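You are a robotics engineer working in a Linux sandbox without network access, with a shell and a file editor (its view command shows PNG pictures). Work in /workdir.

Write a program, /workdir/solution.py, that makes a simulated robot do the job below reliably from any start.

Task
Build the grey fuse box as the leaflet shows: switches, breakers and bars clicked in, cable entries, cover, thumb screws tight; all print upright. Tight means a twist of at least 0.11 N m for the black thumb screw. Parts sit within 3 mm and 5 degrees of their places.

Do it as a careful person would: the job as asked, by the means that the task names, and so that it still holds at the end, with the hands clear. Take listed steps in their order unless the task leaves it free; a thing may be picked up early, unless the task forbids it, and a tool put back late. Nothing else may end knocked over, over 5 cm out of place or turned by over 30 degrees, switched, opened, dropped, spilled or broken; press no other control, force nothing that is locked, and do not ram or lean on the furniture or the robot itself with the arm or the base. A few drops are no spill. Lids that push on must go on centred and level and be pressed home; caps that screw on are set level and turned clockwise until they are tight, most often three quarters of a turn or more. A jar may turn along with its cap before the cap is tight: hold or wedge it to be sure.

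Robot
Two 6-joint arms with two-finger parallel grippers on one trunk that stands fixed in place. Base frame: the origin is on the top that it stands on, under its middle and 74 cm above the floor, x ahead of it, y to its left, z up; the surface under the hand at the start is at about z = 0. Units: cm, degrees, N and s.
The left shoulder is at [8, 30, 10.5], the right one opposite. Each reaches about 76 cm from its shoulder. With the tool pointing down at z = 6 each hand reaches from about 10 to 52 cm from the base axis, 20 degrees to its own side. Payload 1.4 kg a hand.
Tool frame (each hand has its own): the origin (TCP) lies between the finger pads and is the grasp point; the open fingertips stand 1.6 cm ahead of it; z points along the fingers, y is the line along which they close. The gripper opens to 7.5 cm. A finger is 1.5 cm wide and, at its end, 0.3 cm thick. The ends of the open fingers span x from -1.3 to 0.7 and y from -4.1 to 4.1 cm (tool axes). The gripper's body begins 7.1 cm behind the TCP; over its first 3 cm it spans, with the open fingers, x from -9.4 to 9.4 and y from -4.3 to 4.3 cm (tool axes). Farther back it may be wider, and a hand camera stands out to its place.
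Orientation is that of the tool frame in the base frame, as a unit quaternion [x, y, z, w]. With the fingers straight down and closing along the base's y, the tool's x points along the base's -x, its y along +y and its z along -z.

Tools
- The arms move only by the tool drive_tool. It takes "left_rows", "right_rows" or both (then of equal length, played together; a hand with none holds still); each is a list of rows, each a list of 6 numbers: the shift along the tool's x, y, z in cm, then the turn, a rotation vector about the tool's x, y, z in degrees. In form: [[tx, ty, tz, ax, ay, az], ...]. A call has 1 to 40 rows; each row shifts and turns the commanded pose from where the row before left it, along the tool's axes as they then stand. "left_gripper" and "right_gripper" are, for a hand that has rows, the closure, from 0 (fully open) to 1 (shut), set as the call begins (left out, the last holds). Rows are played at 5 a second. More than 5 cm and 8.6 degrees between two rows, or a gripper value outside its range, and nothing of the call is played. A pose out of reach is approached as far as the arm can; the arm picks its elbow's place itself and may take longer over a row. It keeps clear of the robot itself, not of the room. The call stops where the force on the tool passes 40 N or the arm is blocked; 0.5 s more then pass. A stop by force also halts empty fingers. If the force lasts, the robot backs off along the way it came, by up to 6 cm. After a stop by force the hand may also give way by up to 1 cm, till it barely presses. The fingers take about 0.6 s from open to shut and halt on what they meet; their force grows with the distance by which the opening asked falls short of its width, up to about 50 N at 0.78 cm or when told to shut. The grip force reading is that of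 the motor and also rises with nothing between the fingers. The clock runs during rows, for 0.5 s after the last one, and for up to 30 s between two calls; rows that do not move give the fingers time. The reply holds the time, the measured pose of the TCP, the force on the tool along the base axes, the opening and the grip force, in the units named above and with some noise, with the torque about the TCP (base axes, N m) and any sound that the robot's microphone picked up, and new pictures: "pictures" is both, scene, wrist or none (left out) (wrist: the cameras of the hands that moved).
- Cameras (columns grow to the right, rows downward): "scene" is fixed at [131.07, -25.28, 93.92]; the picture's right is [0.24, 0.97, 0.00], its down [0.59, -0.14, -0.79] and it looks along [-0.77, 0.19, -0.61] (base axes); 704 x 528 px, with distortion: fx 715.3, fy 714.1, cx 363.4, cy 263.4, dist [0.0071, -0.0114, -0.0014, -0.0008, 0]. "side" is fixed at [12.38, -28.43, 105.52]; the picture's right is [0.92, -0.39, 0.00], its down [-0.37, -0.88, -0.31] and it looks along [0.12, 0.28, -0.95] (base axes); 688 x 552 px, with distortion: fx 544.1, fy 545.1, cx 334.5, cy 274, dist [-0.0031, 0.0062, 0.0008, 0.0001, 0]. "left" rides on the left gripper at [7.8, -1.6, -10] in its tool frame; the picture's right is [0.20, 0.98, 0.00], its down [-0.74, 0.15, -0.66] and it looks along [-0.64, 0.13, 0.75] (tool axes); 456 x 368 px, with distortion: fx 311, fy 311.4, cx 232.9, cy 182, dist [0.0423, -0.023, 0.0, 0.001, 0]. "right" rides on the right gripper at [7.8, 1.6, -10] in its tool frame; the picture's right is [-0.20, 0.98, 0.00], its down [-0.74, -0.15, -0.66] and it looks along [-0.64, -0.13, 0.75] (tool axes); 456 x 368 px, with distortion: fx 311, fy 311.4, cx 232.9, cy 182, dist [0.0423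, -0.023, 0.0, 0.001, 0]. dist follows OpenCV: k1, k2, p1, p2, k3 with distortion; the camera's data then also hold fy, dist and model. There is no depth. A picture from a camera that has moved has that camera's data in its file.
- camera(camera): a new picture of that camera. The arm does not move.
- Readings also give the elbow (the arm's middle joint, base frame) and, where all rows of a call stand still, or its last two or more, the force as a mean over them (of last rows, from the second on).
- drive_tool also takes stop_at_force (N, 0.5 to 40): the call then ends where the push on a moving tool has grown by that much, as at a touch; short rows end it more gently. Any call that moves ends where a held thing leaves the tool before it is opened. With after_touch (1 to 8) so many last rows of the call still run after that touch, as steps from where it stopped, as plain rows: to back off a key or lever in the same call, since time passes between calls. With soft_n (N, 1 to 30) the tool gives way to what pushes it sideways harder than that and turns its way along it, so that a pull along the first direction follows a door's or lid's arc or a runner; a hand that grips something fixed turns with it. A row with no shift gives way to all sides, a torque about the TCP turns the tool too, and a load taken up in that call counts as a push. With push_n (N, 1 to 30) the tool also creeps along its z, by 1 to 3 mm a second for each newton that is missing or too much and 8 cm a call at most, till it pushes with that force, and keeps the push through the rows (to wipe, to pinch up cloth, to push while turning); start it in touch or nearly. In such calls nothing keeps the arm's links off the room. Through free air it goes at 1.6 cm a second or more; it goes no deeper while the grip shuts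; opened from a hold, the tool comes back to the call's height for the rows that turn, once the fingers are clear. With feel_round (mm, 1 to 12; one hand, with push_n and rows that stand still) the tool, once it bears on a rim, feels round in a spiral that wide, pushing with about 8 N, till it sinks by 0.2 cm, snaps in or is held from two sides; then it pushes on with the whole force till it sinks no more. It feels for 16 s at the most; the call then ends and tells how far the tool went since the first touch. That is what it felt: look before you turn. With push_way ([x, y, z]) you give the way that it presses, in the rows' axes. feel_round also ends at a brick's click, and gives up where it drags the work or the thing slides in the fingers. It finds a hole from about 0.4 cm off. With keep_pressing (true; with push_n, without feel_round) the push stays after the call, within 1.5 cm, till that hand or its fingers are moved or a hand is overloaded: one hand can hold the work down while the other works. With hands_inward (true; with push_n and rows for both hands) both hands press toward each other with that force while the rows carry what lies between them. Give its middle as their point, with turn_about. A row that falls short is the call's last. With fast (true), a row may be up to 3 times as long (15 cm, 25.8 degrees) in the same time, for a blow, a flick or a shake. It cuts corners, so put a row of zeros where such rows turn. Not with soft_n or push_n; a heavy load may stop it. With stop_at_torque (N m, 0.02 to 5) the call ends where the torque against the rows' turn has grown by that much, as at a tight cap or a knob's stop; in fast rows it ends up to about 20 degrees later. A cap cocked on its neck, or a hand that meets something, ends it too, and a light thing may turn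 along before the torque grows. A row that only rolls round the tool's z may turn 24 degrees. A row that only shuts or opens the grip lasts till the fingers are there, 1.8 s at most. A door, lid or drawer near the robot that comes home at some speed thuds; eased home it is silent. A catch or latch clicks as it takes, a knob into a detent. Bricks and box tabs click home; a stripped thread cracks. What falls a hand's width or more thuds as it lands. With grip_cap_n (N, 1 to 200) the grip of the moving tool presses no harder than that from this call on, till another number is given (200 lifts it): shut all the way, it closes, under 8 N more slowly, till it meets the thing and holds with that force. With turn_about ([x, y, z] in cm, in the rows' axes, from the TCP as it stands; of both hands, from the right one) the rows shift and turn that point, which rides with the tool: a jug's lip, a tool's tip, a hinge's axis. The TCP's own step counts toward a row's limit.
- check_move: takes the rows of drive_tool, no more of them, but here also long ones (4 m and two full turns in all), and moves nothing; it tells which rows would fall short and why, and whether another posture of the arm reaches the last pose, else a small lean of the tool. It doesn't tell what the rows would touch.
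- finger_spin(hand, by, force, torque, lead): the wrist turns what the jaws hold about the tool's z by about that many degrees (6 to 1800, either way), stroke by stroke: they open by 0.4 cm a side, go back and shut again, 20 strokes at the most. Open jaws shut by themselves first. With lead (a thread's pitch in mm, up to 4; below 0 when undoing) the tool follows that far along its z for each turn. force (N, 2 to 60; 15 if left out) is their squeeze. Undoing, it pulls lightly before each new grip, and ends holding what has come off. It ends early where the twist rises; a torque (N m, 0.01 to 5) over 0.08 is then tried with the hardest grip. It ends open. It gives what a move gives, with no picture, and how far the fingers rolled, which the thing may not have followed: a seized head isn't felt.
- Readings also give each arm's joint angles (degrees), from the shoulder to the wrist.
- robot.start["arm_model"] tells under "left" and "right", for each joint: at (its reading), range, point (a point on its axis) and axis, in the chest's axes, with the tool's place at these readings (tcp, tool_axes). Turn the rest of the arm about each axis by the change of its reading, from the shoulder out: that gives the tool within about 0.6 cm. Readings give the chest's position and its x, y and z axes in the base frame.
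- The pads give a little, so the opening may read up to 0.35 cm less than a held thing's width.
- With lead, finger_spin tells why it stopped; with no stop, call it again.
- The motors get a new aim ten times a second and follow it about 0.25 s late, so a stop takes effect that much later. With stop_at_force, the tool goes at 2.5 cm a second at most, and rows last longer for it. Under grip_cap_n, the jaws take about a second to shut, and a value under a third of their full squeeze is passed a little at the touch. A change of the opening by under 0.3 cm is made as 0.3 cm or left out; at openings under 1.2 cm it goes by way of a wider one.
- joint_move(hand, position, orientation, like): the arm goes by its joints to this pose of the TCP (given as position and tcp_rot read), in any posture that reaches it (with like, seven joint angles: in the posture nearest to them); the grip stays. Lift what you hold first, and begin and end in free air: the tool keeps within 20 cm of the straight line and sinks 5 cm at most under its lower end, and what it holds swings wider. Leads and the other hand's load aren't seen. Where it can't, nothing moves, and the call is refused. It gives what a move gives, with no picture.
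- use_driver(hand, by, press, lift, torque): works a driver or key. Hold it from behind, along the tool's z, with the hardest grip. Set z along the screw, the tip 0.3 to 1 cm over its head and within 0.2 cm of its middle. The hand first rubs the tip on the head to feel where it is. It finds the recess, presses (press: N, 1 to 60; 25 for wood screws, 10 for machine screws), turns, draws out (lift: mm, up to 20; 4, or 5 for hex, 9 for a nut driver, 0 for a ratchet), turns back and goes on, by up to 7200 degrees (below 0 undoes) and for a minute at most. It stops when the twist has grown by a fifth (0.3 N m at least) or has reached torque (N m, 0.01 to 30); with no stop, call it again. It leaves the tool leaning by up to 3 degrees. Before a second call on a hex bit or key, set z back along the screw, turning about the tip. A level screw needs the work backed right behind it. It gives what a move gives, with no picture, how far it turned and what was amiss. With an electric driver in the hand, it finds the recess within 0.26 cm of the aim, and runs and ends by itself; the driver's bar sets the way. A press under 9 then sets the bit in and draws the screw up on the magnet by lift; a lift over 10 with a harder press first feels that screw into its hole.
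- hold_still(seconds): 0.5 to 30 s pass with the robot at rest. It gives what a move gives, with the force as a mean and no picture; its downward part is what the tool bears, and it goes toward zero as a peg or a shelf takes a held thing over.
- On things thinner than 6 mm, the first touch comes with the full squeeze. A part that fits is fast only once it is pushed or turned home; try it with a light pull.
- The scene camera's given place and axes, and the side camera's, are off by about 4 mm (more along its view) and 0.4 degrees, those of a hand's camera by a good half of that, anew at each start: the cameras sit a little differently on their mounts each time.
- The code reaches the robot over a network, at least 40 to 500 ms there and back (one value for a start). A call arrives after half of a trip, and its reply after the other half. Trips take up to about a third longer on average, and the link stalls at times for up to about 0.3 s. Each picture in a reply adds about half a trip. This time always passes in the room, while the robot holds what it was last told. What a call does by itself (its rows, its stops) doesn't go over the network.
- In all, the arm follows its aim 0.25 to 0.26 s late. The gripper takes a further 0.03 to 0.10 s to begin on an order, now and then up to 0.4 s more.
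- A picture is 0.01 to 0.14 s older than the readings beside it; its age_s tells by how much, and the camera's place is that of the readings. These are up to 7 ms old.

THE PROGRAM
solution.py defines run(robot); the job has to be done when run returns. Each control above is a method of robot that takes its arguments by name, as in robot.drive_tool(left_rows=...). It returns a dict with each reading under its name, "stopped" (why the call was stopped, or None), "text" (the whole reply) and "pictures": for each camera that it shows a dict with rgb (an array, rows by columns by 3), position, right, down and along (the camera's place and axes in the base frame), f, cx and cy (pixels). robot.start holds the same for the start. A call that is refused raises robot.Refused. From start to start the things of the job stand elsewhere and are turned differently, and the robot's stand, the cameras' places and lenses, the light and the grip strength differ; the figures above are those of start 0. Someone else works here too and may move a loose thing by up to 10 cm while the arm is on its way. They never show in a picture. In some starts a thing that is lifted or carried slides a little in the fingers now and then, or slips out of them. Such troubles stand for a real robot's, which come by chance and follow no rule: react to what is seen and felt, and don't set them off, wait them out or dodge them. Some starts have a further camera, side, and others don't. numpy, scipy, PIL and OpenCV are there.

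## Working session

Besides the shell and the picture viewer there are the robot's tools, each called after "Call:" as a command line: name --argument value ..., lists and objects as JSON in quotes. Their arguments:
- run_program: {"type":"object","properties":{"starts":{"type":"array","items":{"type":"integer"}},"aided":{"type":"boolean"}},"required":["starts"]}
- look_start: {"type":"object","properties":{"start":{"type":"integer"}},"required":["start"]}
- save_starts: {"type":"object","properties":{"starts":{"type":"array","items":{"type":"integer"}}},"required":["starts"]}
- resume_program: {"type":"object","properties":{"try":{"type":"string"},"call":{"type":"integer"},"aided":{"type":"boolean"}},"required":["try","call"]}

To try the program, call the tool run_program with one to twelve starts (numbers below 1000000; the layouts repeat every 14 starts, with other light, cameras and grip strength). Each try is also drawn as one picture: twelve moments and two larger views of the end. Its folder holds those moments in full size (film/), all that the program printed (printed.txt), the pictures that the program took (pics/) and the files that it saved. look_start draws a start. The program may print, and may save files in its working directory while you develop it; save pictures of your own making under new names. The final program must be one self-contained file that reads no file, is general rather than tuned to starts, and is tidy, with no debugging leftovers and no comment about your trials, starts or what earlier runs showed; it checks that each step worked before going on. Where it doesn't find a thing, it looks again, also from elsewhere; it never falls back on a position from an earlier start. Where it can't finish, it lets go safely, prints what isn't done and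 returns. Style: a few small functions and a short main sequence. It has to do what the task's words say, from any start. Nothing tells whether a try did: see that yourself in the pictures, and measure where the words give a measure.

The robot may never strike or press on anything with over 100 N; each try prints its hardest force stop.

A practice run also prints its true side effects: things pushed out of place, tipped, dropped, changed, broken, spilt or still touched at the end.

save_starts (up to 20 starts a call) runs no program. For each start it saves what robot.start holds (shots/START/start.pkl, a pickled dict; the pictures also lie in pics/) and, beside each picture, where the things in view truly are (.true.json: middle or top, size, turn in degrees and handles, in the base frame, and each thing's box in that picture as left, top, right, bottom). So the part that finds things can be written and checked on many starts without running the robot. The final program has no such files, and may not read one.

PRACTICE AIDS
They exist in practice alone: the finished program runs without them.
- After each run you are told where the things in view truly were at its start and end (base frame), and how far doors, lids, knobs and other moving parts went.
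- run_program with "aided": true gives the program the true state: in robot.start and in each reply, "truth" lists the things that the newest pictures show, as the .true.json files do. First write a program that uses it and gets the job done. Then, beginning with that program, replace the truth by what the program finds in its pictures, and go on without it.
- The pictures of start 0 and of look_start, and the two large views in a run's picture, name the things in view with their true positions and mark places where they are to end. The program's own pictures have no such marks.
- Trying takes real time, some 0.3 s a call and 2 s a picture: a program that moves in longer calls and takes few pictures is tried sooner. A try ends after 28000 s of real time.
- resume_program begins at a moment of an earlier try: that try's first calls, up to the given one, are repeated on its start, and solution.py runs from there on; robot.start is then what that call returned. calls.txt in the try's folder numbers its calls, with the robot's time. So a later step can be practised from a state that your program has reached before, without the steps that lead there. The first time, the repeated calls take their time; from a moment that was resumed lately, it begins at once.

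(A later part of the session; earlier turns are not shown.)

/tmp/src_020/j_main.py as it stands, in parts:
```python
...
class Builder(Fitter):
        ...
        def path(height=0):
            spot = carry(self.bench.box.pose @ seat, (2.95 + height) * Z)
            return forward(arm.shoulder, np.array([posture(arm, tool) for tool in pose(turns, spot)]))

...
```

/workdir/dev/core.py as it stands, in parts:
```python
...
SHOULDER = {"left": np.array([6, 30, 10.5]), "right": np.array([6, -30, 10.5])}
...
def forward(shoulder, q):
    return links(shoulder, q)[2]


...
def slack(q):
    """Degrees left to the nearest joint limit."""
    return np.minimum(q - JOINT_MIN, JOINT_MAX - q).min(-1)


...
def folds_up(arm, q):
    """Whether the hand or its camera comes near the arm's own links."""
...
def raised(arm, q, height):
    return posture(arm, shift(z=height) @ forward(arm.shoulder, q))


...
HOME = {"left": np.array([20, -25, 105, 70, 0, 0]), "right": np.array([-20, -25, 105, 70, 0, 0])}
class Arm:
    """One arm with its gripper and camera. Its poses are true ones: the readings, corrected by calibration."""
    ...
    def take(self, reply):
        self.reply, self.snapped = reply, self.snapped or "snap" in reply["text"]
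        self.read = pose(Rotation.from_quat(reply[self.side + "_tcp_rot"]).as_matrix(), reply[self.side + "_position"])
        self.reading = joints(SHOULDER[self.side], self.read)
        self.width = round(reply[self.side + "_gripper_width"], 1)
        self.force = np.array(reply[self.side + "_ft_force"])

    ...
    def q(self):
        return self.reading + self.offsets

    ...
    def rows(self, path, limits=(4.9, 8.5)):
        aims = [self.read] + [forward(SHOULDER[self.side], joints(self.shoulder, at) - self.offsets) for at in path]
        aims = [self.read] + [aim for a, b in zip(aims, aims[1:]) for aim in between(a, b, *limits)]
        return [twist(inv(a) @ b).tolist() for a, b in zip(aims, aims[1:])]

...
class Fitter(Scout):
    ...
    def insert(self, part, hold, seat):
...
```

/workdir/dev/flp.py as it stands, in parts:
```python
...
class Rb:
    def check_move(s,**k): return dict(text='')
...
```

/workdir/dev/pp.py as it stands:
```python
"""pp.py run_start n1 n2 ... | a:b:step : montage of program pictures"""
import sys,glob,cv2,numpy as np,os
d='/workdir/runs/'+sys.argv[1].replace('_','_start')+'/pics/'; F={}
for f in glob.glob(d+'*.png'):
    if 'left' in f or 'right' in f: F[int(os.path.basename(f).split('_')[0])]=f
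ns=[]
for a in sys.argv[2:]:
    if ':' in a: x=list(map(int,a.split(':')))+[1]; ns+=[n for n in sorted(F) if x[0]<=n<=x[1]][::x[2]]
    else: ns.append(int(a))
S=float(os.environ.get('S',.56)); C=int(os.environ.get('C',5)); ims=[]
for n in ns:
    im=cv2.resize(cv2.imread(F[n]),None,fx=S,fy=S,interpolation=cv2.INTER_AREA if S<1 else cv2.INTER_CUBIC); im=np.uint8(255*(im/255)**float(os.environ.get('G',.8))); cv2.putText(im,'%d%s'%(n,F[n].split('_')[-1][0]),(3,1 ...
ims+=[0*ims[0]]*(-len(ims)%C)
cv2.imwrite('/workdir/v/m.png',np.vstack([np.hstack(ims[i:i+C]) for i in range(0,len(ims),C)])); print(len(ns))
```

Call:
run_program --starts '[390,391,394,395,396,397,398,399,400,401,402,403]'

```text
start 390: the program ran to its end; ended at 2039 s after 2033 calls; force stops 0; side effects: none; picture: runs/028_start390/film.png
truly, at the start (base frame, cm): black cable entry middle [18.5, -2.5, 1.4], turned -158.0 degrees; black cable entry middle [20.4, -9.8, 2.1], turned 3.0 degrees; white fuse box cover middle [39.5, -26.0, 3.3], turned -90.0 degrees; red main switch middle [51.2, 33.6, 2.8], turned 0.0 degrees; black trip switch middle [41.5, 16.6, 5.0], turned -90.0 degrees; blue circuit breaker middle [28.5, 15.6, 5.0], turned -90.0 degrees; blue circuit breaker middle [28.5, 25.2, 5.0], turned -90.0 degrees; blue circuit breaker middle [28.5, 30.0, 5.0], turned -90.0 degrees; yellow circuit breaker middle [28.5, 20.4, 5.0], turned -90.0 degrees; yellow circuit breaker middle [28.5, 34.8, 5.0], turned -90.0 degrees; blue neutral bar middle [37.6, 32.5, 1.9], turned 8.0 degrees; green earth bar middle [38.1, 37.9, 1.9], turned 163.0 degrees; black thumb screw middle [20.1, -18.6, 1.3], turned -140.0 degrees; black thumb screw middle [25.3, -16.9, 2.5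], turned 111.0 degrees; grey fuse box middle [36.0, 0.0, 4.2], turned -90.0 degrees; fuse box kit board middle [36.0, 0.0, 1.5], turned -90.0 degrees
truly, at the end (base frame, cm): black cable entry middle [26.6, -3.9, 3.4], turned -90.0 degrees; black cable entry middle [26.6, 4.1, 3.4], turned 91.0 degrees; white fuse box cover middle [36.0, 0.1, 6.9], turned -90.0 degrees; red main switch middle [36.0, 6.3, 5.7], turned -90.0 degrees; black trip switch middle [36.0, 2.7, 5.7], turned -90.0 degrees; blue circuit breaker middle [35.9, 0.0, 5.7], turned -90.0 degrees; blue circuit breaker middle [35.9, -1.8, 5.7], turned -90.0 degrees; blue circuit breaker middle [35.9, -3.6, 5.7], turned -90.0 degrees; yellow circuit breaker middle [35.9, -5.4, 5.7], turned -90.0 degrees; yellow circuit breaker middle [36.0, -7.2, 5.7], turned -90.0 degrees; blue neutral bar middle [42.7, 5.8, 2.9], turned 89.0 degrees; green earth bar middle [42.7, -2.8, 2.9], turned -90.0 degrees; black thumb screw middle [43.0, -9.5, 7.5], turned -13.0 degrees; black thumb screw middle [29.0, 9.5, 7.5], turned -123.0 degrees; fuse box kit board middle [36.0, 0.0, 1.5], turned -90.0 degrees; grey fuse box middle [36.0, 0.0, 4.2], turned -90.0 degrees
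Trouble: no switch is to be found
Done: switch mounted
Done: switch mounted
Done: breaker mounted
Done: breaker mounted
Done: breaker mounted
Done: breaker mounted
Done: breaker mounted
Done: neutral bar mounted
Done: earth bar mounted
Done: cable entry mounted
Done: cable entry mounted
Done: cover mounted
Done: thumb screw mounted
Done: thumb screw mounted
Done: thumb screw tight
Done: thumb screw tight

start 391: the program ran to its end; ended at 2697 s after 2054 calls; force stops 0; side effects: none; picture: runs/028_start391/film.png
truly, at the start (base frame, cm): black cable entry middle [15.6, 13.8, 2.1], turned -25.0 degrees; black cable entry middle [14.1, -1.3, 1.4], turned 138.0 degrees; white fuse box cover middle [34.5, -21.0, 3.3], turned -90.0 degrees; red main switch middle [34.4, 26.8, 3.0], turned 1.0 degrees; black trip switch middle [45.8, 8.2, 2.8], turned 0.0 degrees; blue circuit breaker middle [23.5, 20.6, 5.0], turned -90.0 degrees; blue circuit breaker middle [23.5, 30.2, 5.0], turned -90.0 degrees; blue circuit breaker middle [23.5, 35.0, 5.0], turned -90.0 degrees; yellow circuit breaker middle [23.5, 25.4, 5.0], turned -90.0 degrees; yellow circuit breaker middle [23.5, 39.8, 5.0], turned -90.0 degrees; blue neutral bar middle [36.5, 34.6, 2.5], turned 0.0 degrees; green earth bar middle [42.8, 41.5, 1.9], turned 51.0 degrees; black thumb screw middle [6.2, 12.5, 1.3], turned 125.0 degrees; black thumb screw middle [14.6, -6.8, 1.3], turned 0.0 degrees; grey fuse box middle [31.0, 5.0, 4.2], turned -90.0 degrees; fuse box kit board middle [31.0, 5.0, 1.5], turned -90.0 degrees
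truly, at the end (base frame, cm): black cable entry middle [21.7, 9.0, 3.4], turned -90.0 degrees; black cable entry middle [21.7, 1.0, 3.4], turned 90.0 degrees; white fuse box cover middle [31.1, 5.1, 6.9], turned -90.0 degrees; red main switch middle [31.0, 11.4, 5.7], turned -90.0 degrees; black trip switch middle [31.0, 7.8, 5.7], turned -90.0 degrees; blue circuit breaker middle [31.0, 5.1, 5.7], turned -90.0 degrees; blue circuit breaker middle [31.0, 1.5, 5.7], turned -90.0 degrees; blue circuit breaker middle [31.0, 3.3, 5.7], turned -90.0 degrees; yellow circuit breaker middle [31.0, -0.3, 5.7], turned -90.0 degrees; yellow circuit breaker middle [31.0, -2.1, 5.7], turned -90.0 degrees; blue neutral bar middle [37.7, 10.9, 2.9], turned -90.0 degrees; green earth bar middle [37.7, 2.3, 2.9], turned -90.0 degrees; black thumb screw middle [38.0, -4.4, 7.5], turned 100.0 degrees; black thumb screw middle [24.0, 14.6, 7.5], turned 141.0 degrees; grey fuse box middle [31.0, 5.1, 4.2], turned -90.0 degrees; fuse box kit board middle [31.0, 5.0, 1.5], turned -90.0 degrees
truly, parts that move: white mailer front wall turns from 90 (shut) to 0 (open) degrees: 0 at the start, 0 to 0 on the way, 0 at the end
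Trouble: a part slipped from the fingers
Trouble: the fingers met something beside the switch
Done: switch mounted
Trouble: a part slipped from the fingers
Done: switch mounted
Done: breaker mounted
Done: breaker mounted
Done: breaker mounted
Done: breaker mounted
Trouble: the breaker does not go in
Done: breaker mounted
Done: neutral bar mounted
Done: earth bar mounted
Done: cable entry mounted
Done: cable entry mounted
Done: cover mounted
Done: thumb screw mounted
Done: thumb screw mounted
Done: thumb screw tight
Done: thumb screw tight

start 394: the program ran to its end; ended at 2385 s after 2178 calls; force stops 0; side effects: none; picture: runs/028_start394/film.png
truly, at the start (base frame, cm): black cable entry middle [18.5, 1.6, 1.4], turned 136.0 degrees; black cable entry middle [19.8, -28.9, 1.4], turned 60.0 degrees; white fuse box cover middle [45.0, -27.1, 3.2], turned 92.0 degrees; red main switch middle [41.5, 23.6, 5.0], turned -90.0 degrees; black trip switch middle [38.2, 17.9, 3.0], turned 118.0 degrees; blue circuit breaker middle [28.5, 15.6, 5.0], turned -90.0 degrees; blue circuit breaker middle [28.5, 25.2, 5.0], turned -90.0 degrees; blue circuit breaker middle [28.5, 30.0, 5.0], turned -90.0 degrees; yellow circuit breaker middle [28.5, 20.4, 5.0], turned -90.0 degrees; yellow circuit breaker middle [28.5, 34.8, 5.0], turned -90.0 degrees; blue neutral bar middle [51.3, 29.4, 0.7], turned 90.0 degrees; green earth bar middle [39.5, 34.6, 1.9], turned -33.0 degrees; black thumb screw middle [17.3, -15.7, 1.3], turned -33.0 degrees; black thumb screw middle [19.6, -17.3, 1.3], turned 158.0 degrees; grey fuse box middle [36.0, 0.0, 4.2], turned -90.0 degrees; fuse box kit board middle [36.0, 0.0, 1.5], turned -90.0 degrees
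truly, at the end (base frame, cm): black cable entry middle [26.7, 4.3, 3.4], turned 90.0 degrees; black cable entry middle [26.6, -3.8, 3.4], turned 90.0 degrees; white fuse box cover middle [36.1, 0.3, 6.9], turned -90.0 degrees; red main switch middle [36.1, 6.5, 5.7], turned -90.0 degrees; black trip switch middle [36.1, 2.9, 5.7], turned -90.0 degrees; blue circuit breaker middle [36.1, -1.6, 5.7], turned -90.0 degrees; blue circuit breaker middle [36.1, 0.2, 5.7], turned -90.0 degrees; blue circuit breaker middle [36.0, -3.4, 5.7], turned -90.0 degrees; yellow circuit breaker middle [36.1, -5.2, 5.7], turned -90.0 degrees; yellow circuit breaker middle [36.1, -7.0, 5.7], turned -90.0 degrees; blue neutral bar middle [42.8, 6.0, 2.9], turned -91.0 degrees; green earth bar middle [42.7, -2.6, 2.9], turned -90.0 degrees; black thumb screw middle [43.0, -9.3, 7.5], turned 20.0 degrees; black thumb screw middle [29.1, 9.7, 7.5], turned -46.0 degrees; fuse box kit board middle [36.0, 0.0, 1.5], turned -90.0 degrees; grey fuse box middle [36.1, 0.2, 4.2], turned -90.0 degrees
truly, parts that move: white mailer tuck flap turns from 90 (shut) to 0 (open) degrees: -0 at the start, -0 to -0 on the way, -0 at the end
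Done: switch mounted
Done: switch mounted
Done: breaker mounted
Done: breaker mounted
Done: breaker mounted
Done: breaker mounted
Done: breaker mounted
Trouble: the fingers met something beside the neutral bar
Done: neutral bar mounted
Done: earth bar mounted
Done: cable entry mounted
Done: cable entry mounted
Done: cover mounted
Done: thumb screw mounted
Done: thumb screw mounted
Done: thumb screw tight
Done: thumb screw tight

start 395: the program ran to its end; ended at 2039 s after 2381 calls; force stops 0; side effects: none; picture: runs/028_start395/film.png
truly, at the start (base frame, cm): black cable entry middle [13.3, -24.9, 1.4], turned -87.0 degrees; black cable entry middle [11.6, 12.5, 1.4], turned -116.0 degrees; white fuse box cover middle [34.5, -21.0, 3.3], turned -90.0 degrees; red main switch middle [36.5, 28.6, 5.0], turned -90.0 degrees; black trip switch middle [36.5, 21.6, 5.0], turned -90.0 degrees; blue circuit breaker middle [23.5, 20.6, 5.0], turned -90.0 degrees; blue circuit breaker middle [23.5, 30.2, 5.0], turned -90.0 degrees; blue circuit breaker middle [23.5, 35.0, 5.0], turned -90.0 degrees; yellow circuit breaker middle [23.5, 25.4, 5.0], turned -90.0 degrees; yellow circuit breaker middle [23.5, 39.8, 5.0], turned -90.0 degrees; blue neutral bar middle [44.8, 36.1, 1.9], turned 54.0 degrees; green earth bar middle [34.8, 42.8, 1.9], turned 168.0 degrees; black thumb screw middle [15.3, -19.6, 1.6], turned -9.0 degrees; black thumb screw middle [13.3, 0.1, 0.9], turned -32.0 degrees; grey fuse box middle [31.0, 5.0, 4.2], turned -90.0 degrees; fuse box kit board middle [31.0, 5.0, 1.5], turned -90.0 degrees
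truly, at the end (base frame, cm): black cable entry middle [21.6, 1.3, 3.4], turned 90.0 degrees; black cable entry middle [21.6, 9.2, 3.4], turned -90.0 degrees; white fuse box cover middle [31.0, 5.1, 6.9], turned -90.0 degrees; red main switch middle [31.0, 11.5, 5.7], turned -90.0 degrees; black trip switch middle [31.0, 7.9, 5.7], turned -90.0 degrees; blue circuit breaker middle [31.0, 1.6, 5.7], turned -90.0 degrees; blue circuit breaker middle [31.0, 5.2, 5.7], turned -90.0 degrees; blue circuit breaker middle [31.0, 3.4, 5.7], turned -90.0 degrees; yellow circuit breaker middle [31.0, -0.2, 5.7], turned -90.0 degrees; yellow circuit breaker middle [31.0, -2.0, 5.7], turned -90.0 degrees; blue neutral bar middle [37.7, 11.0, 2.9], turned 90.0 degrees; green earth bar middle [37.7, 2.4, 2.9], turned -90.0 degrees; black thumb screw middle [38.0, -4.3, 7.5], turned -165.0 degrees; black thumb screw middle [24.0, 14.7, 7.5], turned 152.0 degrees; grey fuse box middle [31.0, 5.2, 4.2], turned -90.0 degrees; fuse box kit board middle [31.0, 5.0, 1.5], turned -90.0 degrees
Done: switch mounted
Done: switch mounted
Done: breaker mounted
Done: breaker mounted
Done: breaker mounted
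Done: breaker mounted
Trouble: the breaker does not go in
Done: breaker mounted
Done: neutral bar mounted
Done: earth bar mounted
Done: cable entry mounted
Done: cable entry mounted
Done: cover mounted
Done: thumb screw mounted
Done: thumb screw mounted
Done: thumb screw tight
Done: thumb screw tight

start 396: the program ran to its end; ended at 8682 s after 21036 calls; force stops 0; side effects: unit cover is still touched; picture: runs/028_start396/film.png
truly, at the start (base frame, cm): black cable entry middle [16.5, -11.6, 1.4], turned -12.0 degrees; black cable entry middle [19.2, -5.7, 1.4], turned 122.0 degrees; white fuse box cover middle [41.2, -25.4, 3.3], turned 85.0 degrees; red main switch middle [41.5, 23.6, 5.0], turned -90.0 degrees; black trip switch middle [39.4, 17.2, 3.0], turned -99.0 degrees; blue circuit breaker middle [28.5, 15.6, 5.0], turned -90.0 degrees; blue circuit breaker middle [28.5, 25.2, 5.0], turned -90.0 degrees; blue circuit breaker middle [28.5, 30.0, 5.0], turned -90.0 degrees; yellow circuit breaker middle [28.5, 20.4, 5.0], turned -90.0 degrees; yellow circuit breaker middle [28.5, 34.8, 5.0], turned -90.0 degrees; blue neutral bar middle [41.5, 29.6, 2.5], turned 0.0 degrees; green earth bar middle [40.4, 33.7, 1.9], turned -155.0 degrees; black thumb screw middle [20.3, -26.7, 1.6], turned 178.0 degrees; black thumb screw middle [15.1, -32.6, 0.9], turned 55.0 degrees; grey fuse box middle [36.0, 0.0, 4.2], turned -90.0 degrees; fuse box kit board middle [36.0, 0.0, 1.5], turned -90.0 degrees
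truly, at the end (base frame, cm): black cable entry middle [26.5, 4.1, 3.4], turned -90.0 degrees; black cable entry middle [26.4, -4.1, 3.4], turned 90.0 degrees; white fuse box cover middle [19.9, -14.1, 7.3], turned 5.0 degrees; red main switch middle [35.9, 6.3, 5.7], turned -90.0 degrees; black trip switch middle [35.9, 2.7, 5.7], turned -90.0 degrees; blue circuit breaker middle [35.8, -1.8, 5.7], turned -90.0 degrees; blue circuit breaker middle [35.9, 0.0, 5.7], turned -90.0 degrees; blue circuit breaker middle [35.8, -3.6, 5.7], turned -90.0 degrees; yellow circuit breaker middle [35.8, -5.4, 5.7], turned -90.0 degrees; yellow circuit breaker middle [35.9, -7.2, 5.7], turned -90.0 degrees; blue neutral bar middle [42.6, 5.7, 2.9], turned -90.0 degrees; green earth bar middle [42.6, -2.9, 2.9], turned 90.0 degrees; black thumb screw middle [20.3, -26.7, 1.6], turned 178.0 degrees; black thumb screw middle [15.1, -32.6, 0.9], turned 55.0 degrees; fuse box kit board middle [36.0, 0.0, 1.5], turned -90.0 degrees; grey fuse box middle [35.9, 0.0, 4.2], turned -90.0 degrees
Done: switch mounted
Trouble: the switch has moved
Done: switch mounted
Done: breaker mounted
Done: breaker mounted
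Done: breaker mounted
Done: breaker mounted
Done: breaker mounted
Done: neutral bar mounted
Done: earth bar mounted
Done: cable entry mounted
Done: cable entry mounted
Trouble: the cover is not rightly in the fingers
Trouble: the fuse box is not where it was
Trouble: no clear place to look from
Trouble: no clear place to look from
Trouble: no clear place to look from
Trouble: no clear place to look from
Trouble: no clear place to look from
Trouble: no clear place to look from
Trouble: no clear place to look from
Gave up: the cover could not be mounted. Not done: cover mounted, thumb screw mounted, thumb screw mounted, thumb screw tight, thumb screw tight.

start 397: the program ran to its end; ended at 2207 s after 2062 calls; force stops 0; side effects: none; picture: runs/028_start397/film.png
truly, at the start (base frame, cm): black cable entry middle [20.1, 8.5, 0.7], turned -97.0 degrees; black cable entry middle [19.4, -30.3, 1.4], turned -55.0 degrees; white fuse box cover middle [41.5, -26.1, 3.3], turned -168.0 degrees; red main switch middle [41.5, 23.6, 5.0], turned -90.0 degrees; black trip switch middle [41.5, 16.6, 5.0], turned -90.0 degrees; blue circuit breaker middle [28.5, 15.6, 5.0], turned -90.0 degrees; blue circuit breaker middle [28.5, 25.2, 5.0], turned -90.0 degrees; blue circuit breaker middle [28.5, 30.0, 5.0], turned -90.0 degrees; yellow circuit breaker middle [28.5, 20.4, 5.0], turned -90.0 degrees; yellow circuit breaker middle [28.5, 34.8, 5.0], turned -90.0 degrees; blue neutral bar middle [48.0, 26.4, 1.9], turned 86.0 degrees; green earth bar middle [38.8, 36.5, 1.9], turned -38.0 degrees; black thumb screw middle [24.4, -24.7, 2.5], turned 125.0 degrees; black thumb screw middle [19.7, -2.8, 1.3], turned 39.0 degrees; grey fuse box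 middle [36.0, 0.0, 4.2], turned -90.0 degrees; fuse box kit board middle [36.0, 0.0, 1.5], turned -90.0 degrees
truly, at the end (base frame, cm): black cable entry middle [26.6, 4.1, 3.4], turned 90.0 degrees; black cable entry middle [26.5, -4.0, 3.4], turned 90.0 degrees; white fuse box cover middle [35.9, 0.1, 6.9], turned -90.0 degrees; red main switch middle [35.9, 6.3, 5.7], turned -90.0 degrees; black trip switch middle [35.9, 2.7, 5.7], turned -90.0 degrees; blue circuit breaker middle [35.9, 0.0, 5.7], turned -90.0 degrees; blue circuit breaker middle [35.9, -1.8, 5.7], turned -90.0 degrees; blue circuit breaker middle [35.9, -3.6, 5.7], turned -90.0 degrees; yellow circuit breaker middle [35.9, -7.2, 5.7], turned -90.0 degrees; yellow circuit breaker middle [35.9, -5.4, 5.7], turned -90.0 degrees; blue neutral bar middle [42.6, 5.8, 2.9], turned 90.0 degrees; green earth bar middle [42.6, -2.8, 2.9], turned -90.0 degrees; black thumb screw middle [42.9, -9.5, 7.5], turned -156.0 degrees; black thumb screw middle [28.9, 9.6, 7.5], turned 179.0 degrees; fuse box kit board middle [36.0, 0.0, 1.5], turned -90.0 degrees; grey fuse box middle [35.9, 0.0, 4.2], turned -90.0 degrees
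truly, parts that move: white mailer tuck flap turns from 90 (shut) to 0 (open) degrees: -0 at the start, -0 to -0 on the way, -0 at the end
Trouble: a part slipped from the fingers
Done: switch mounted
Trouble: a part slipped from the fingers
Trouble: a part slipped from the fingers
Done: switch mounted
Done: breaker mounted
Done: breaker mounted
Done: breaker mounted
Done: breaker mounted
Done: breaker mounted
Done: neutral bar mounted
Done: earth bar mounted
Done: cable entry mounted
Done: cable entry mounted
Done: cover mounted
Done: thumb screw mounted
Done: thumb screw mounted
Done: thumb screw tight
Done: thumb screw tight

start 398: the program ran to its end; ended at 2228 s after 1790 calls; force stops 1, the hardest at 51 N; side effects: none; picture: runs/028_start398/film.png
truly, at the start (base frame, cm): black cable entry middle [17.9, 0.9, 1.4], turned 109.0 degrees; black cable entry middle [22.5, -13.9, 2.6], turned 157.0 degrees; white fuse box cover middle [41.9, -28.6, 3.3], turned -176.0 degrees; red main switch middle [41.5, 23.6, 5.0], turned -90.0 degrees; black trip switch middle [41.5, 16.6, 5.0], turned -90.0 degrees; blue circuit breaker middle [28.5, 15.6, 5.0], turned -90.0 degrees; blue circuit breaker middle [28.5, 25.2, 5.0], turned -90.0 degrees; blue circuit breaker middle [28.5, 30.0, 5.0], turned -90.0 degrees; yellow circuit breaker middle [28.5, 20.4, 5.0], turned -90.0 degrees; yellow circuit breaker middle [28.5, 34.8, 5.0], turned -90.0 degrees; blue neutral bar middle [38.8, 30.0, 1.9], turned 28.0 degrees; green earth bar middle [46.8, 35.9, 1.9], turned 133.0 degrees; black thumb screw middle [17.9, -33.2, 0.9], turned 168.0 degrees; black thumb screw middle [16.8, -14.4, 1.3], turned 152.0 degrees; grey fuse box middle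 [36.0, 0.0, 4.2], turned -90.0 degrees; fuse box kit board middle [36.0, 0.0, 1.5], turned -90.0 degrees
truly, at the end (base frame, cm): black cable entry middle [26.6, 4.0, 3.4], turned 90.0 degrees; black cable entry middle [26.5, -4.0, 3.4], turned -90.0 degrees; white fuse box cover middle [36.0, 0.1, 6.9], turned -90.0 degrees; red main switch middle [35.9, 6.3, 5.7], turned -90.0 degrees; black trip switch middle [35.9, 2.7, 5.7], turned -90.0 degrees; blue circuit breaker middle [36.0, 0.0, 5.7], turned -90.0 degrees; blue circuit breaker middle [36.0, -1.8, 5.7], turned -90.0 degrees; blue circuit breaker middle [36.0, -3.6, 5.7], turned -90.0 degrees; yellow circuit breaker middle [36.0, -5.4, 5.7], turned -90.0 degrees; yellow circuit breaker middle [36.0, -7.2, 5.7], turned -90.0 degrees; blue neutral bar middle [42.6, 5.8, 2.9], turned 90.0 degrees; green earth bar middle [42.6, -2.8, 2.9], turned -90.0 degrees; black thumb screw middle [42.9, -9.5, 7.5], turned 148.0 degrees; black thumb screw middle [28.9, 9.5, 7.5], turned -5.0 degrees; fuse box kit board middle [36.0, 0.0, 1.5], turned -90.0 degrees; grey fuse box middle [35.9, 0.0, 4.2], turned -90.0 degrees
Done: switch mounted
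Done: switch mounted
Done: breaker mounted
Done: breaker mounted
Done: breaker mounted
Done: breaker mounted
Done: breaker mounted
Done: neutral bar mounted
Done: earth bar mounted
Done: cable entry mounted
Done: cable entry mounted
Done: cover mounted
Done: thumb screw mounted
Done: thumb screw mounted
Done: thumb screw tight
Done: thumb screw tight

start 399: the program ran to its end; ended at 2912 s after 3104 calls; force stops 0; side effects: none; picture: runs/028_start399/film.png
truly, at the start (base frame, cm): black cable entry middle [20.4, -12.2, 2.0], turned -131.0 degrees; black cable entry middle [22.3, 2.8, 2.6], turned 41.0 degrees; white fuse box cover middle [39.5, -26.0, 3.3], turned -90.0 degrees; red main switch middle [51.7, 26.0, 2.6], turned 0.0 degrees; black trip switch middle [38.3, 16.9, 3.0], turned 114.0 degrees; blue circuit breaker middle [28.5, 15.6, 5.0], turned -90.0 degrees; blue circuit breaker middle [28.5, 25.2, 5.0], turned -90.0 degrees; blue circuit breaker middle [28.5, 30.0, 5.0], turned -90.0 degrees; yellow circuit breaker middle [28.5, 20.4, 5.0], turned -90.0 degrees; yellow circuit breaker middle [28.5, 34.8, 5.0], turned -90.0 degrees; blue neutral bar middle [39.1, 29.8, 1.9], turned 168.0 degrees; green earth bar middle [47.8, 35.5, 1.9], turned -164.0 degrees; black thumb screw middle [25.0, -24.8, 2.5], turned 48.0 degrees; black thumb screw middle [21.8, -19.9, 1.5], turned -170.0 degrees; fuse box leaflet middle [62.9, -9.1, 13.3], turned -88.0 degrees; grey fuse box middle [36.0, 0.0, 4.2], turned -90.0 degrees
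truly, at the end (base frame, cm): black cable entry middle [26.5, -4.0, 3.4], turned 90.0 degrees; black cable entry middle [26.6, 4.1, 3.4], turned 90.0 degrees; white fuse box cover middle [36.1, 0.2, 6.9], turned -90.0 degrees; red main switch middle [35.9, 6.4, 5.7], turned -90.0 degrees; black trip switch middle [35.9, 2.8, 5.7], turned -90.0 degrees; blue circuit breaker middle [35.9, 0.1, 5.7], turned -90.0 degrees; blue circuit breaker middle [36.0, -3.5, 5.7], turned -90.0 degrees; blue circuit breaker middle [35.9, -1.7, 5.7], turned -90.0 degrees; yellow circuit breaker middle [36.0, -5.3, 5.7], turned -90.0 degrees; yellow circuit breaker middle [36.0, -7.1, 5.7], turned -90.0 degrees; blue neutral bar middle [42.6, 5.9, 2.9], turned -90.0 degrees; green earth bar middle [42.6, -2.7, 2.9], turned 90.0 degrees; black thumb screw middle [28.9, 9.6, 7.5], turned -180.0 degrees; black thumb screw middle [42.9, -9.4, 7.5], turned -159.0 degrees; grey fuse box middle [35.9, 0.1, 4.2], turned -90.0 degrees; fuse box kit board middle [36.0, 0.0, 1.5], turned -90.0 degrees
Done: switch mounted
Done: switch mounted
Done: breaker mounted
Trouble: a part slipped from the fingers
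Trouble: a part slipped from the fingers
Done: breaker mounted
Done: breaker mounted
Done: breaker mounted
Done: breaker mounted
Done: neutral bar mounted
Done: earth bar mounted
Done: cable entry mounted
Trouble: the hand is too near the robot's body
Done: cable entry mounted
Done: cover mounted
Done: thumb screw mounted
Done: thumb screw mounted
Done: thumb screw tight
Done: thumb screw tight

start 400: the program ran to its end; ended at 2559 s after 2492 calls; force stops 3, the hardest at 58 N; side effects: none; picture: runs/028_start400/film.png
truly, at the start (base frame, cm): black cable entry middle [19.7, -37.1, 1.4], turned 49.0 degrees; black cable entry middle [20.0, 7.1, 0.7], turned 72.0 degrees; white fuse box cover middle [39.5, -26.0, 3.3], turned -90.0 degrees; red main switch middle [41.5, 23.6, 5.0], turned -90.0 degrees; black trip switch middle [42.7, 17.7, 3.0], turned 114.0 degrees; blue circuit breaker middle [28.5, 15.6, 5.0], turned -90.0 degrees; blue circuit breaker middle [28.5, 25.2, 5.0], turned -90.0 degrees; blue circuit breaker middle [28.5, 30.0, 5.0], turned -90.0 degrees; yellow circuit breaker middle [28.5, 20.4, 5.0], turned -90.0 degrees; yellow circuit breaker middle [28.5, 34.8, 5.0], turned -90.0 degrees; blue neutral bar middle [51.7, 29.8, 1.5], turned 173.0 degrees; green earth bar middle [48.2, 34.4, 1.9], turned 179.0 degrees; black thumb screw middle [20.6, -23.8, 1.3], turned 126.0 degrees; black thumb screw middle [21.4, -29.3, 1.4], turned -39.0 degrees; grey fuse box middle [36.0, 0.0, 4.2], turned -90.0 degrees; fuse box kit board middle [36.0, 0.0, 1.5], turned -90.0 degrees
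truly, at the end (base frame, cm): black cable entry middle [26.0, 4.4, 3.4], turned 91.0 degrees; black cable entry middle [26.1, -3.6, 3.4], turned -89.0 degrees; white fuse box cover middle [35.5, 0.5, 6.9], turned -89.0 degrees; red main switch middle [35.4, 6.9, 5.7], turned -89.0 degrees; black trip switch middle [35.4, 3.3, 5.7], turned -89.0 degrees; blue circuit breaker middle [35.5, 0.6, 5.7], turned -89.0 degrees; blue circuit breaker middle [35.5, -1.2, 5.7], turned -89.0 degrees; blue circuit breaker middle [35.5, -3.0, 5.7], turned -89.0 degrees; yellow circuit breaker middle [35.5, -4.8, 5.7], turned -89.0 degrees; yellow circuit breaker middle [35.6, -6.6, 5.7], turned -89.0 degrees; blue neutral bar middle [42.1, 6.5, 2.9], turned 90.0 degrees; green earth bar middle [42.2, -2.1, 2.9], turned 91.0 degrees; black thumb screw middle [42.5, -8.8, 7.5], turned -24.0 degrees; black thumb screw middle [28.3, 10.0, 7.5], turned 67.0 degrees; grey fuse box middle [35.4, 0.6, 4.2], turned -89.0 degrees; fuse box kit board middle [36.0, 0.0, 1.5], turned -90.0 degrees
Done: switch mounted
Done: switch mounted
Done: breaker mounted
Done: breaker mounted
Done: breaker mounted
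Done: breaker mounted
Done: breaker mounted
Trouble: no way to take the neutral bar to its place
Done: neutral bar mounted
Done: earth bar mounted
Trouble: the fingers met something beside the cable entry
Done: cable entry mounted
Trouble: the fingers met something beside the cable entry
Done: cable entry mounted
Done: cover mounted
Done: thumb screw mounted
Done: thumb screw mounted
Done: thumb screw tight
Done: thumb screw tight

start 401: the program ran to its end; ended at 5703 s after 20656 calls; force stops 0; side effects: none; picture: runs/028_start401/film.png
truly, at the start (base frame, cm): black cable entry middle [18.9, -6.6, 1.4], turned -5.0 degrees; black cable entry middle [17.2, -28.9, 1.4], turned 144.0 degrees; white fuse box cover middle [39.5, -21.0, 3.3], turned -90.0 degrees; red main switch middle [51.9, 27.5, 2.5], turned 0.0 degrees; black trip switch middle [51.3, 16.9, 2.7], turned 0.0 degrees; blue circuit breaker middle [28.5, 20.6, 5.0], turned -90.0 degrees; blue circuit breaker middle [28.5, 30.2, 5.0], turned -90.0 degrees; blue circuit breaker middle [28.5, 35.0, 5.0], turned -90.0 degrees; yellow circuit breaker middle [28.5, 25.4, 5.0], turned -90.0 degrees; yellow circuit breaker middle [28.5, 39.8, 5.0], turned -90.0 degrees; blue neutral bar middle [45.3, 35.1, 1.9], turned -24.0 degrees; green earth bar middle [36.4, 40.6, 1.9], turned -106.0 degrees; black thumb screw middle [20.0, -8.8, 1.3], turned 42.0 degrees; black thumb screw middle [25.7, -16.0, 2.5], turned -117.0 degrees; grey fuse box middle [36.0, 5.0, 4.2], turned -90.0 degrees; fuse box kit board middle [36.0, 5.0, 1.5], turned -90.0 degrees
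truly, at the end (base frame, cm): black cable entry middle [18.9, -6.6, 1.4], turned -5.0 degrees; black cable entry middle [17.2, -28.9, 1.4], turned 144.0 degrees; white fuse box cover middle [39.5, -21.0, 3.3], turned -90.0 degrees; red main switch middle [16.7, -14.3, 3.8], turned -90.0 degrees; black trip switch middle [51.3, 16.9, 2.7], turned 0.0 degrees; blue circuit breaker middle [28.5, 20.6, 5.0], turned -90.0 degrees; blue circuit breaker middle [28.5, 30.2, 5.0], turned -90.0 degrees; blue circuit breaker middle [28.5, 35.0, 5.0], turned -90.0 degrees; yellow circuit breaker middle [28.5, 25.4, 5.0], turned -90.0 degrees; yellow circuit breaker middle [28.5, 39.8, 5.0], turned -90.0 degrees; blue neutral bar middle [45.3, 35.1, 1.9], turned -24.0 degrees; green earth bar middle [36.4, 40.6, 1.9], turned -106.0 degrees; black thumb screw middle [20.0, -8.8, 1.3], turned 42.0 degrees; black thumb screw middle [25.9, -16.2, 2.5], turned -44.0 degrees; fuse box kit board middle [36.0, 5.0, 1.5], turned -90.0 degrees; grey fuse box middle [36.0, 5.0, 4.2], turned -90.0 degrees
truly, parts that move: white mailer tuck flap turns from 90 (shut) to 0 (open) degrees: -0 at the start, -0 to -0 on the way, -0 at the end
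Trouble: the right arm was stopped: stopped in row 1 (right hand): the arm was blocked (arm near the robot's body); the commanded pose is now the measured one
Trouble: no clear place to look from
Trouble: no clear place to look from
Trouble: no clear place to look from
Trouble: no clear place to look from
Trouble: no clear place to look from
Trouble: no clear place to look from
Gave up: the switch could not be mounted. Not done: switch mounted, switch mounted, breaker mounted, breaker mounted, breaker mounted, breaker mounted, breaker mounted, neutral bar mounted, earth bar mounted, cable entry mounted, cable entry mounted, cover mounted, thumb screw mounted, thumb screw mounted, thumb screw tight, thumb screw tight.

start 402: the program ran to its end; ended at 2784 s after 2675 calls; force stops 0; side effects: none; picture: runs/028_start402/film.png
truly, at the start (base frame, cm): black cable entry middle [19.2, -31.1, 0.7], turned -64.0 degrees; black cable entry middle [16.1, -23.7, 1.4], turned 19.0 degrees; white fuse box cover middle [39.5, -26.0, 3.3], turned -90.0 degrees; red main switch middle [41.5, 23.6, 5.0], turned -90.0 degrees; black trip switch middle [51.3, 2.5, 2.7], turned 0.0 degrees; blue circuit breaker middle [28.5, 15.6, 5.0], turned -90.0 degrees; blue circuit breaker middle [28.5, 25.2, 5.0], turned -90.0 degrees; blue circuit breaker middle [28.5, 30.0, 5.0], turned -90.0 degrees; yellow circuit breaker middle [28.5, 20.4, 5.0], turned -90.0 degrees; yellow circuit breaker middle [28.5, 34.8, 5.0], turned -90.0 degrees; blue neutral bar middle [48.9, 27.1, 1.9], turned -112.0 degrees; green earth bar middle [48.1, 36.5, 1.9], turned 172.0 degrees; black thumb screw middle [18.0, -3.4, 1.3], turned -81.0 degrees; black thumb screw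 middle [15.5, -20.4, 0.9], turned 20.0 degrees; fuse box kit board middle [36.0, 0.0, 1.5], turned -90.0 degrees; grey fuse box middle [36.0, 0.0, 4.2], turned -90.0 degrees
truly, at the end (base frame, cm): black cable entry middle [26.6, 4.0, 3.4], turned -90.0 degrees; black cable entry middle [26.6, -4.0, 3.4], turned 90.0 degrees; white fuse box cover middle [36.0, 0.1, 6.9], turned -90.0 degrees; red main switch middle [35.9, 6.4, 5.7], turned -89.0 degrees; black trip switch middle [35.9, 2.8, 5.7], turned -90.0 degrees; blue circuit breaker middle [36.0, 0.1, 5.7], turned -90.0 degrees; blue circuit breaker middle [36.0, -1.7, 5.7], turned -90.0 degrees; blue circuit breaker middle [36.0, -3.5, 5.7], turned -90.0 degrees; yellow circuit breaker middle [36.0, -7.1, 5.7], turned -90.0 degrees; yellow circuit breaker middle [36.0, -5.3, 5.7], turned -90.0 degrees; blue neutral bar middle [42.6, 6.0, 2.9], turned -90.0 degrees; green earth bar middle [42.7, -2.6, 2.9], turned -89.0 degrees; black thumb screw middle [43.0, -9.3, 7.5], turned -63.0 degrees; black thumb screw middle [28.9, 9.6, 7.5], turned -24.0 degrees; fuse box kit board middle [36.0, 0.0, 1.5], turned -90.0 degrees; grey fuse box middle [35.9, 0.1, 4.2], turned -90.0 degrees
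truly, parts that move: white mailer tuck flap turns from 90 (shut) to 0 (open) degrees: -0 at the start, -0 to -0 on the way, -0 at the end
Done: switch mounted
Done: switch mounted
Done: breaker mounted
Done: breaker mounted
Done: breaker mounted
Done: breaker mounted
Done: breaker mounted
Done: neutral bar mounted
Done: earth bar mounted
Trouble: the fingers met something beside the cable entry
Done: cable entry mounted
Done: cable entry mounted
Done: cover mounted
Done: thumb screw mounted
Done: thumb screw mounted
Done: thumb screw tight
Done: thumb screw tight

start 403: the program ran to its end; ended at 2661 s after 2332 calls; force stops 2, the hardest at 40 N; side effects: none; picture: runs/028_start403/film.png
truly, at the start (base frame, cm): black cable entry middle [18.2, 14.6, 1.4], turned 55.0 degrees; black cable entry middle [15.7, -37.5, 1.4], turned -50.0 degrees; white fuse box cover middle [39.5, -26.0, 3.3], turned -90.0 degrees; red main switch middle [41.5, 23.6, 5.0], turned -90.0 degrees; black trip switch middle [51.6, 16.7, 2.6], turned 0.0 degrees; blue circuit breaker middle [28.5, 15.6, 5.0], turned -90.0 degrees; blue circuit breaker middle [28.5, 25.2, 5.0], turned -90.0 degrees; blue circuit breaker middle [28.5, 30.0, 5.0], turned -90.0 degrees; yellow circuit breaker middle [28.5, 20.4, 5.0], turned -90.0 degrees; yellow circuit breaker middle [28.5, 34.8, 5.0], turned -90.0 degrees; blue neutral bar middle [46.8, 29.5, 1.9], turned -24.0 degrees; green earth bar middle [38.6, 37.0, 1.9], turned 137.0 degrees; black thumb screw middle [24.7, -16.8, 2.5], turned 34.0 degrees; black thumb screw middle [21.3, -15.2, 1.4], turned -42.0 degrees; grey fuse box middle [36.0, 0.0, 4.2], turned -90.0 degrees; fuse box kit board middle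 [36.0, 0.0, 1.5], turned -90.0 degrees
truly, at the end (base frame, cm): black cable entry middle [26.6, -3.9, 3.4], turned 90.0 degrees; black cable entry middle [26.7, 4.2, 3.4], turned -90.0 degrees; white fuse box cover middle [36.0, 0.1, 6.9], turned -90.0 degrees; red main switch middle [36.0, 6.4, 5.7], turned -90.0 degrees; black trip switch middle [36.0, 2.8, 5.7], turned -90.0 degrees; blue circuit breaker middle [36.0, 0.1, 5.7], turned -90.0 degrees; blue circuit breaker middle [36.0, -1.7, 5.7], turned -90.0 degrees; blue circuit breaker middle [36.0, -3.5, 5.7], turned -90.0 degrees; yellow circuit breaker middle [35.9, -7.1, 5.7], turned -90.0 degrees; yellow circuit breaker middle [36.0, -5.3, 5.7], turned -90.0 degrees; blue neutral bar middle [42.7, 5.9, 2.9], turned -91.0 degrees; green earth bar middle [42.7, -2.7, 2.9], turned 90.0 degrees; black thumb screw middle [29.0, 9.6, 7.5], turned 134.0 degrees; black thumb screw middle [43.0, -9.4, 7.5], turned 157.0 degrees; grey fuse box middle [36.0, 0.1, 4.2], turned -90.0 degrees; fuse box kit board middle [36.0, 0.0, 1.5], turned -90.0 degrees
Done: switch mounted
Trouble: a part slipped from the fingers
Done: switch mounted
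Done: breaker mounted
Done: breaker mounted
Done: breaker mounted
Done: breaker mounted
Done: breaker mounted
Done: neutral bar mounted
Trouble: the earth bar is not rightly in the fingers
Trouble: a part slipped from the fingers
Done: earth bar mounted
Done: cable entry mounted
Done: cable entry mounted
Done: cover mounted
Done: thumb screw mounted
Done: thumb screw mounted
Done: thumb screw tight
Done: thumb screw tight
```

View /workdir/runs/028_start401/film.png

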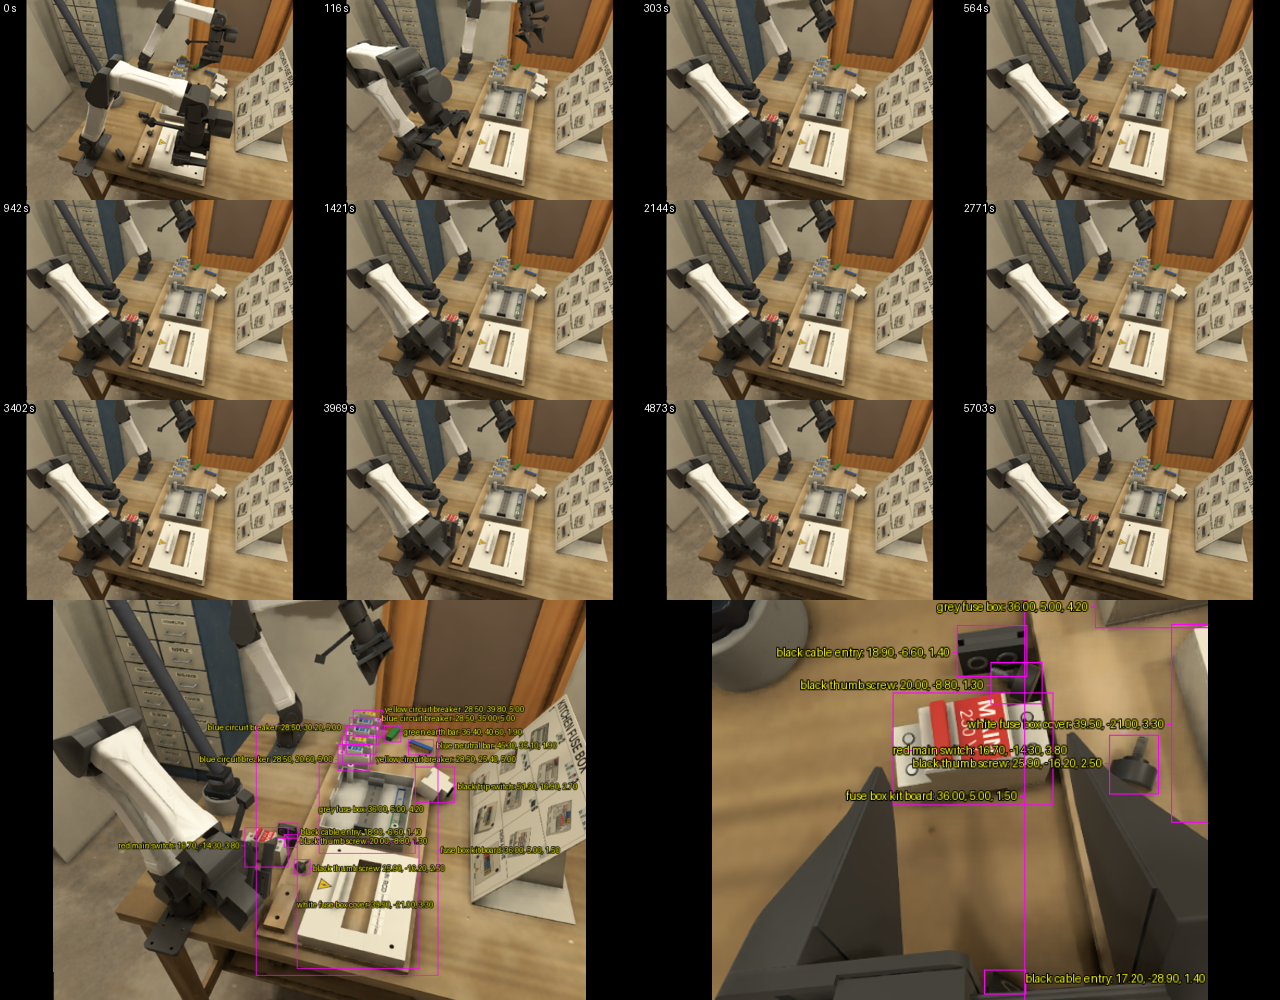

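View /workdir/runs/028_start396/film.png

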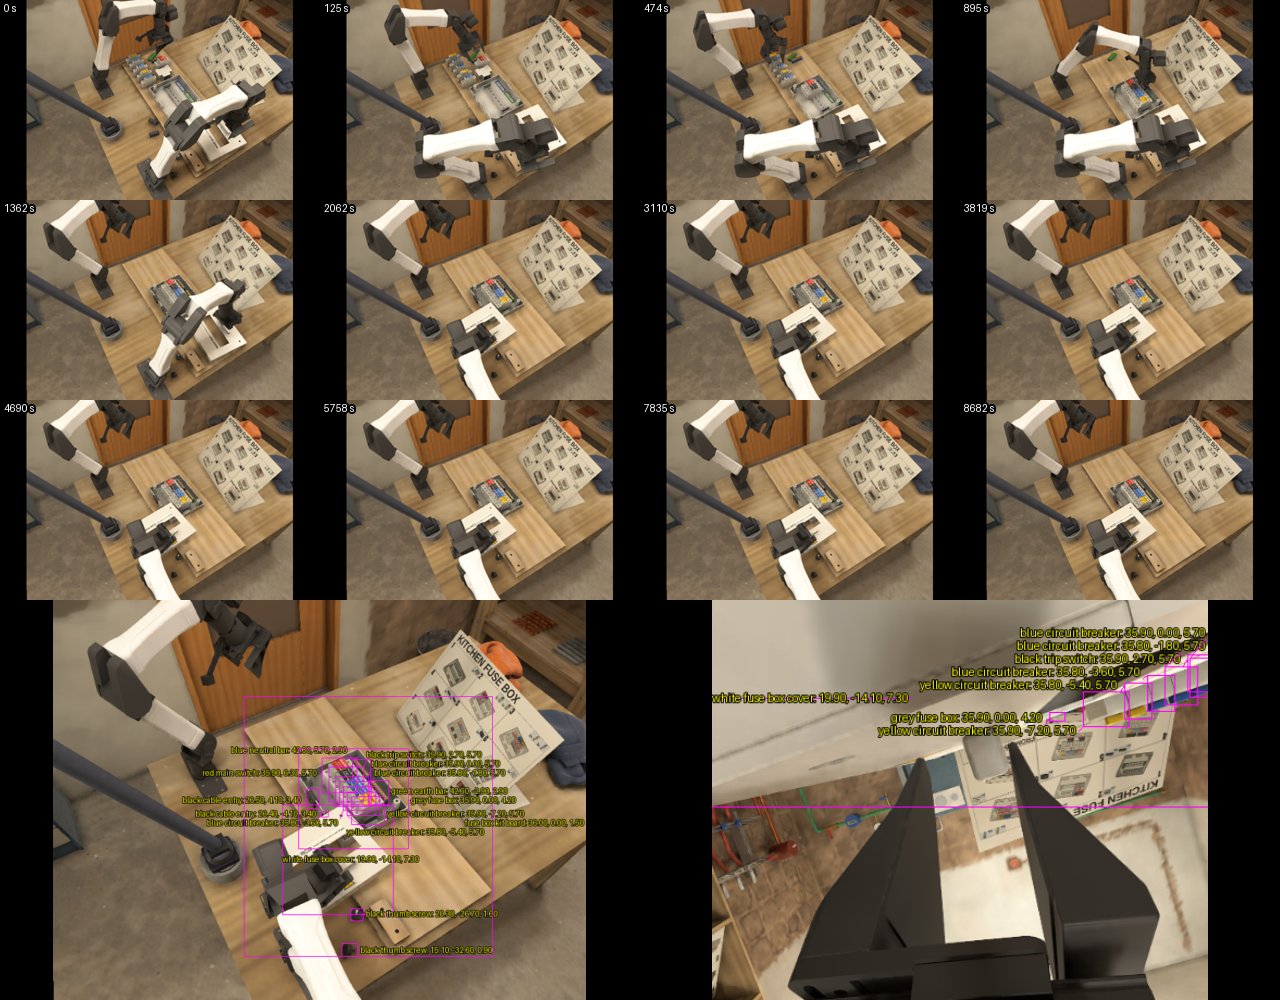

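```bash
cd /workdir; for s in 401 396; do awk '{print $4}' runs/028_start$s/calls.txt | uniq -c | tail -32 | awk '{printf "%s%s ",$1,substr($2,1,2)}'; echo; grep -v check_move runs/028_start$s/calls.txt | tail -12 | tr '\n' ';'; echo; ls runs/028_start$s/pics | grep png | sed 's/_.*//' | sort -n | tail -22 | tr '\n' ' '; echo; done
```

```text
1ca 31ch 1dr 1ca 8dr 1ch 2dr 1ca 1ch 1dr 1ca 1ch 1dr 1ca 10ch 2dr 1ca 4dr 1ca 5dr 1ca 3ch 1dr 1ca 8dr 1ch 2dr 1ca 1ch 1dr 20358ch 2dr 
285 291.1 s drive_tool;286 292.1 s drive_tool;287 293.2 s drive_tool;288 294.3 s drive_tool;289 295.9 s drive_tool;290 297.4 s drive_tool;292 298.8 s drive_tool;293 300.4 s drive_tool;294 300.6 s camera;296 302.0 s drive_tool;20655 5701.6 s drive_tool;20656 5702.7 s drive_tool;
147 151 154 157 161 164 167 170 175 179 216 221 228 262 275 279 282 296 301 307 313 325 
1ch 1dr 1ca 7dr 1ca 2dr 1ca 5dr 1ca 8dr 1ch 2dr 1ca 1ch 1dr 1ca 1ch 1dr 1ca 4ch 1dr 1ca 4dr 1ca 5dr 1ca 3ch 1dr 1ca 4dr 19761ch 2dr 
1261 1480.5 s drive_tool;1262 1482.2 s drive_tool;1263 1483.6 s drive_tool;1264 1484.0 s camera;1268 1492.1 s drive_tool;1269 1492.4 s camera;1270 1493.7 s drive_tool;1271 1497.7 s drive_tool;1272 1499.4 s drive_tool;1273 1500.9 s drive_tool;21035 8680.8 s drive_tool;21036 8682.0 s drive_tool;
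1218 1221 1224 1230 1237 1248 1251 1254 1258 1263 1269 1272 1280 1283 1290 1302 1305 1308 1314 1319 1325 1330 
```

```bash
cd /workdir; cat > dev/exp9.py <<'E'
from rig import *
def run(robot):
    sys.stdout=open('log.txt','w',buffering=1)
    a=Arm.__new__(Arm); a.robot=robot; a.side='right'; a.offsets=np.zeros(6); a.shoulder=SHOULDER['right']; a.snapped=False; a.take(robot.start)
    print(robot.start['text']); print('q',a.q.round(1),'slack',slack(a.q),'folds',folds_up(a,a.q))
    def chk(tag,qs,lim=(400,400)):
        t=robot.check_move(right_rows=a.rows(forward(a.shoulder,np.array(qs)),lim))['text']; print(tag,'->',t[:420])
    chk('stay',[a.q])
    for j in range(6):
        for s in(-1,1): chk('j%d %+d'%(j,s),[a.q+s*k*np.eye(6)[j] for k in(2,5,10)])
    chk('up',[raised(a,a.q,h) for h in(1,2,4,8)])
    chk('home',np.linspace(a.q,HOME['right'],4)[1:])
    chk('home fine',np.linspace(a.q,HOME['right'],20)[1:])
E
cat > solution.py <<'E'
import sys; sys.path.insert(0,'/workdir/dev')
def run(robot):
    import exp9; exp9.run(robot)
E
S=.56 C=5 dev/py dev/pp.py 028_396 1218:1330; cp v/m.png v/a.png; S=.56 C=5 dev/py dev/pp.py 028_401 216:325; grep -h -o -E "stopped in row[^;]*;|[^.]*would meet[^.]*\." runs/02[2-4]_*/log.txt | sed -E 's/[0-9.]+/N/g; s/.*w N//' | sort | uniq -c | sort -rn | head
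```

```text
22
12
     87  (left hand): the torque grew by the amount asked;
     81  (right hand): the torque grew by the amount asked;
     36 : the arm would meet the robot's body; short by N
     24  (left hand): it sank and bears again, or is held from two sides;
     22  (right hand): it sank and bears again, or is held from two sides;
     10 : the arm would meet the other arm; short by N
     10  (left hand): the force on the tool passed its limit at N N (the readings are from after the stop);
      4  (left hand): the held thing left the tool;
      1  (right hand): the held thing left the tool;
```

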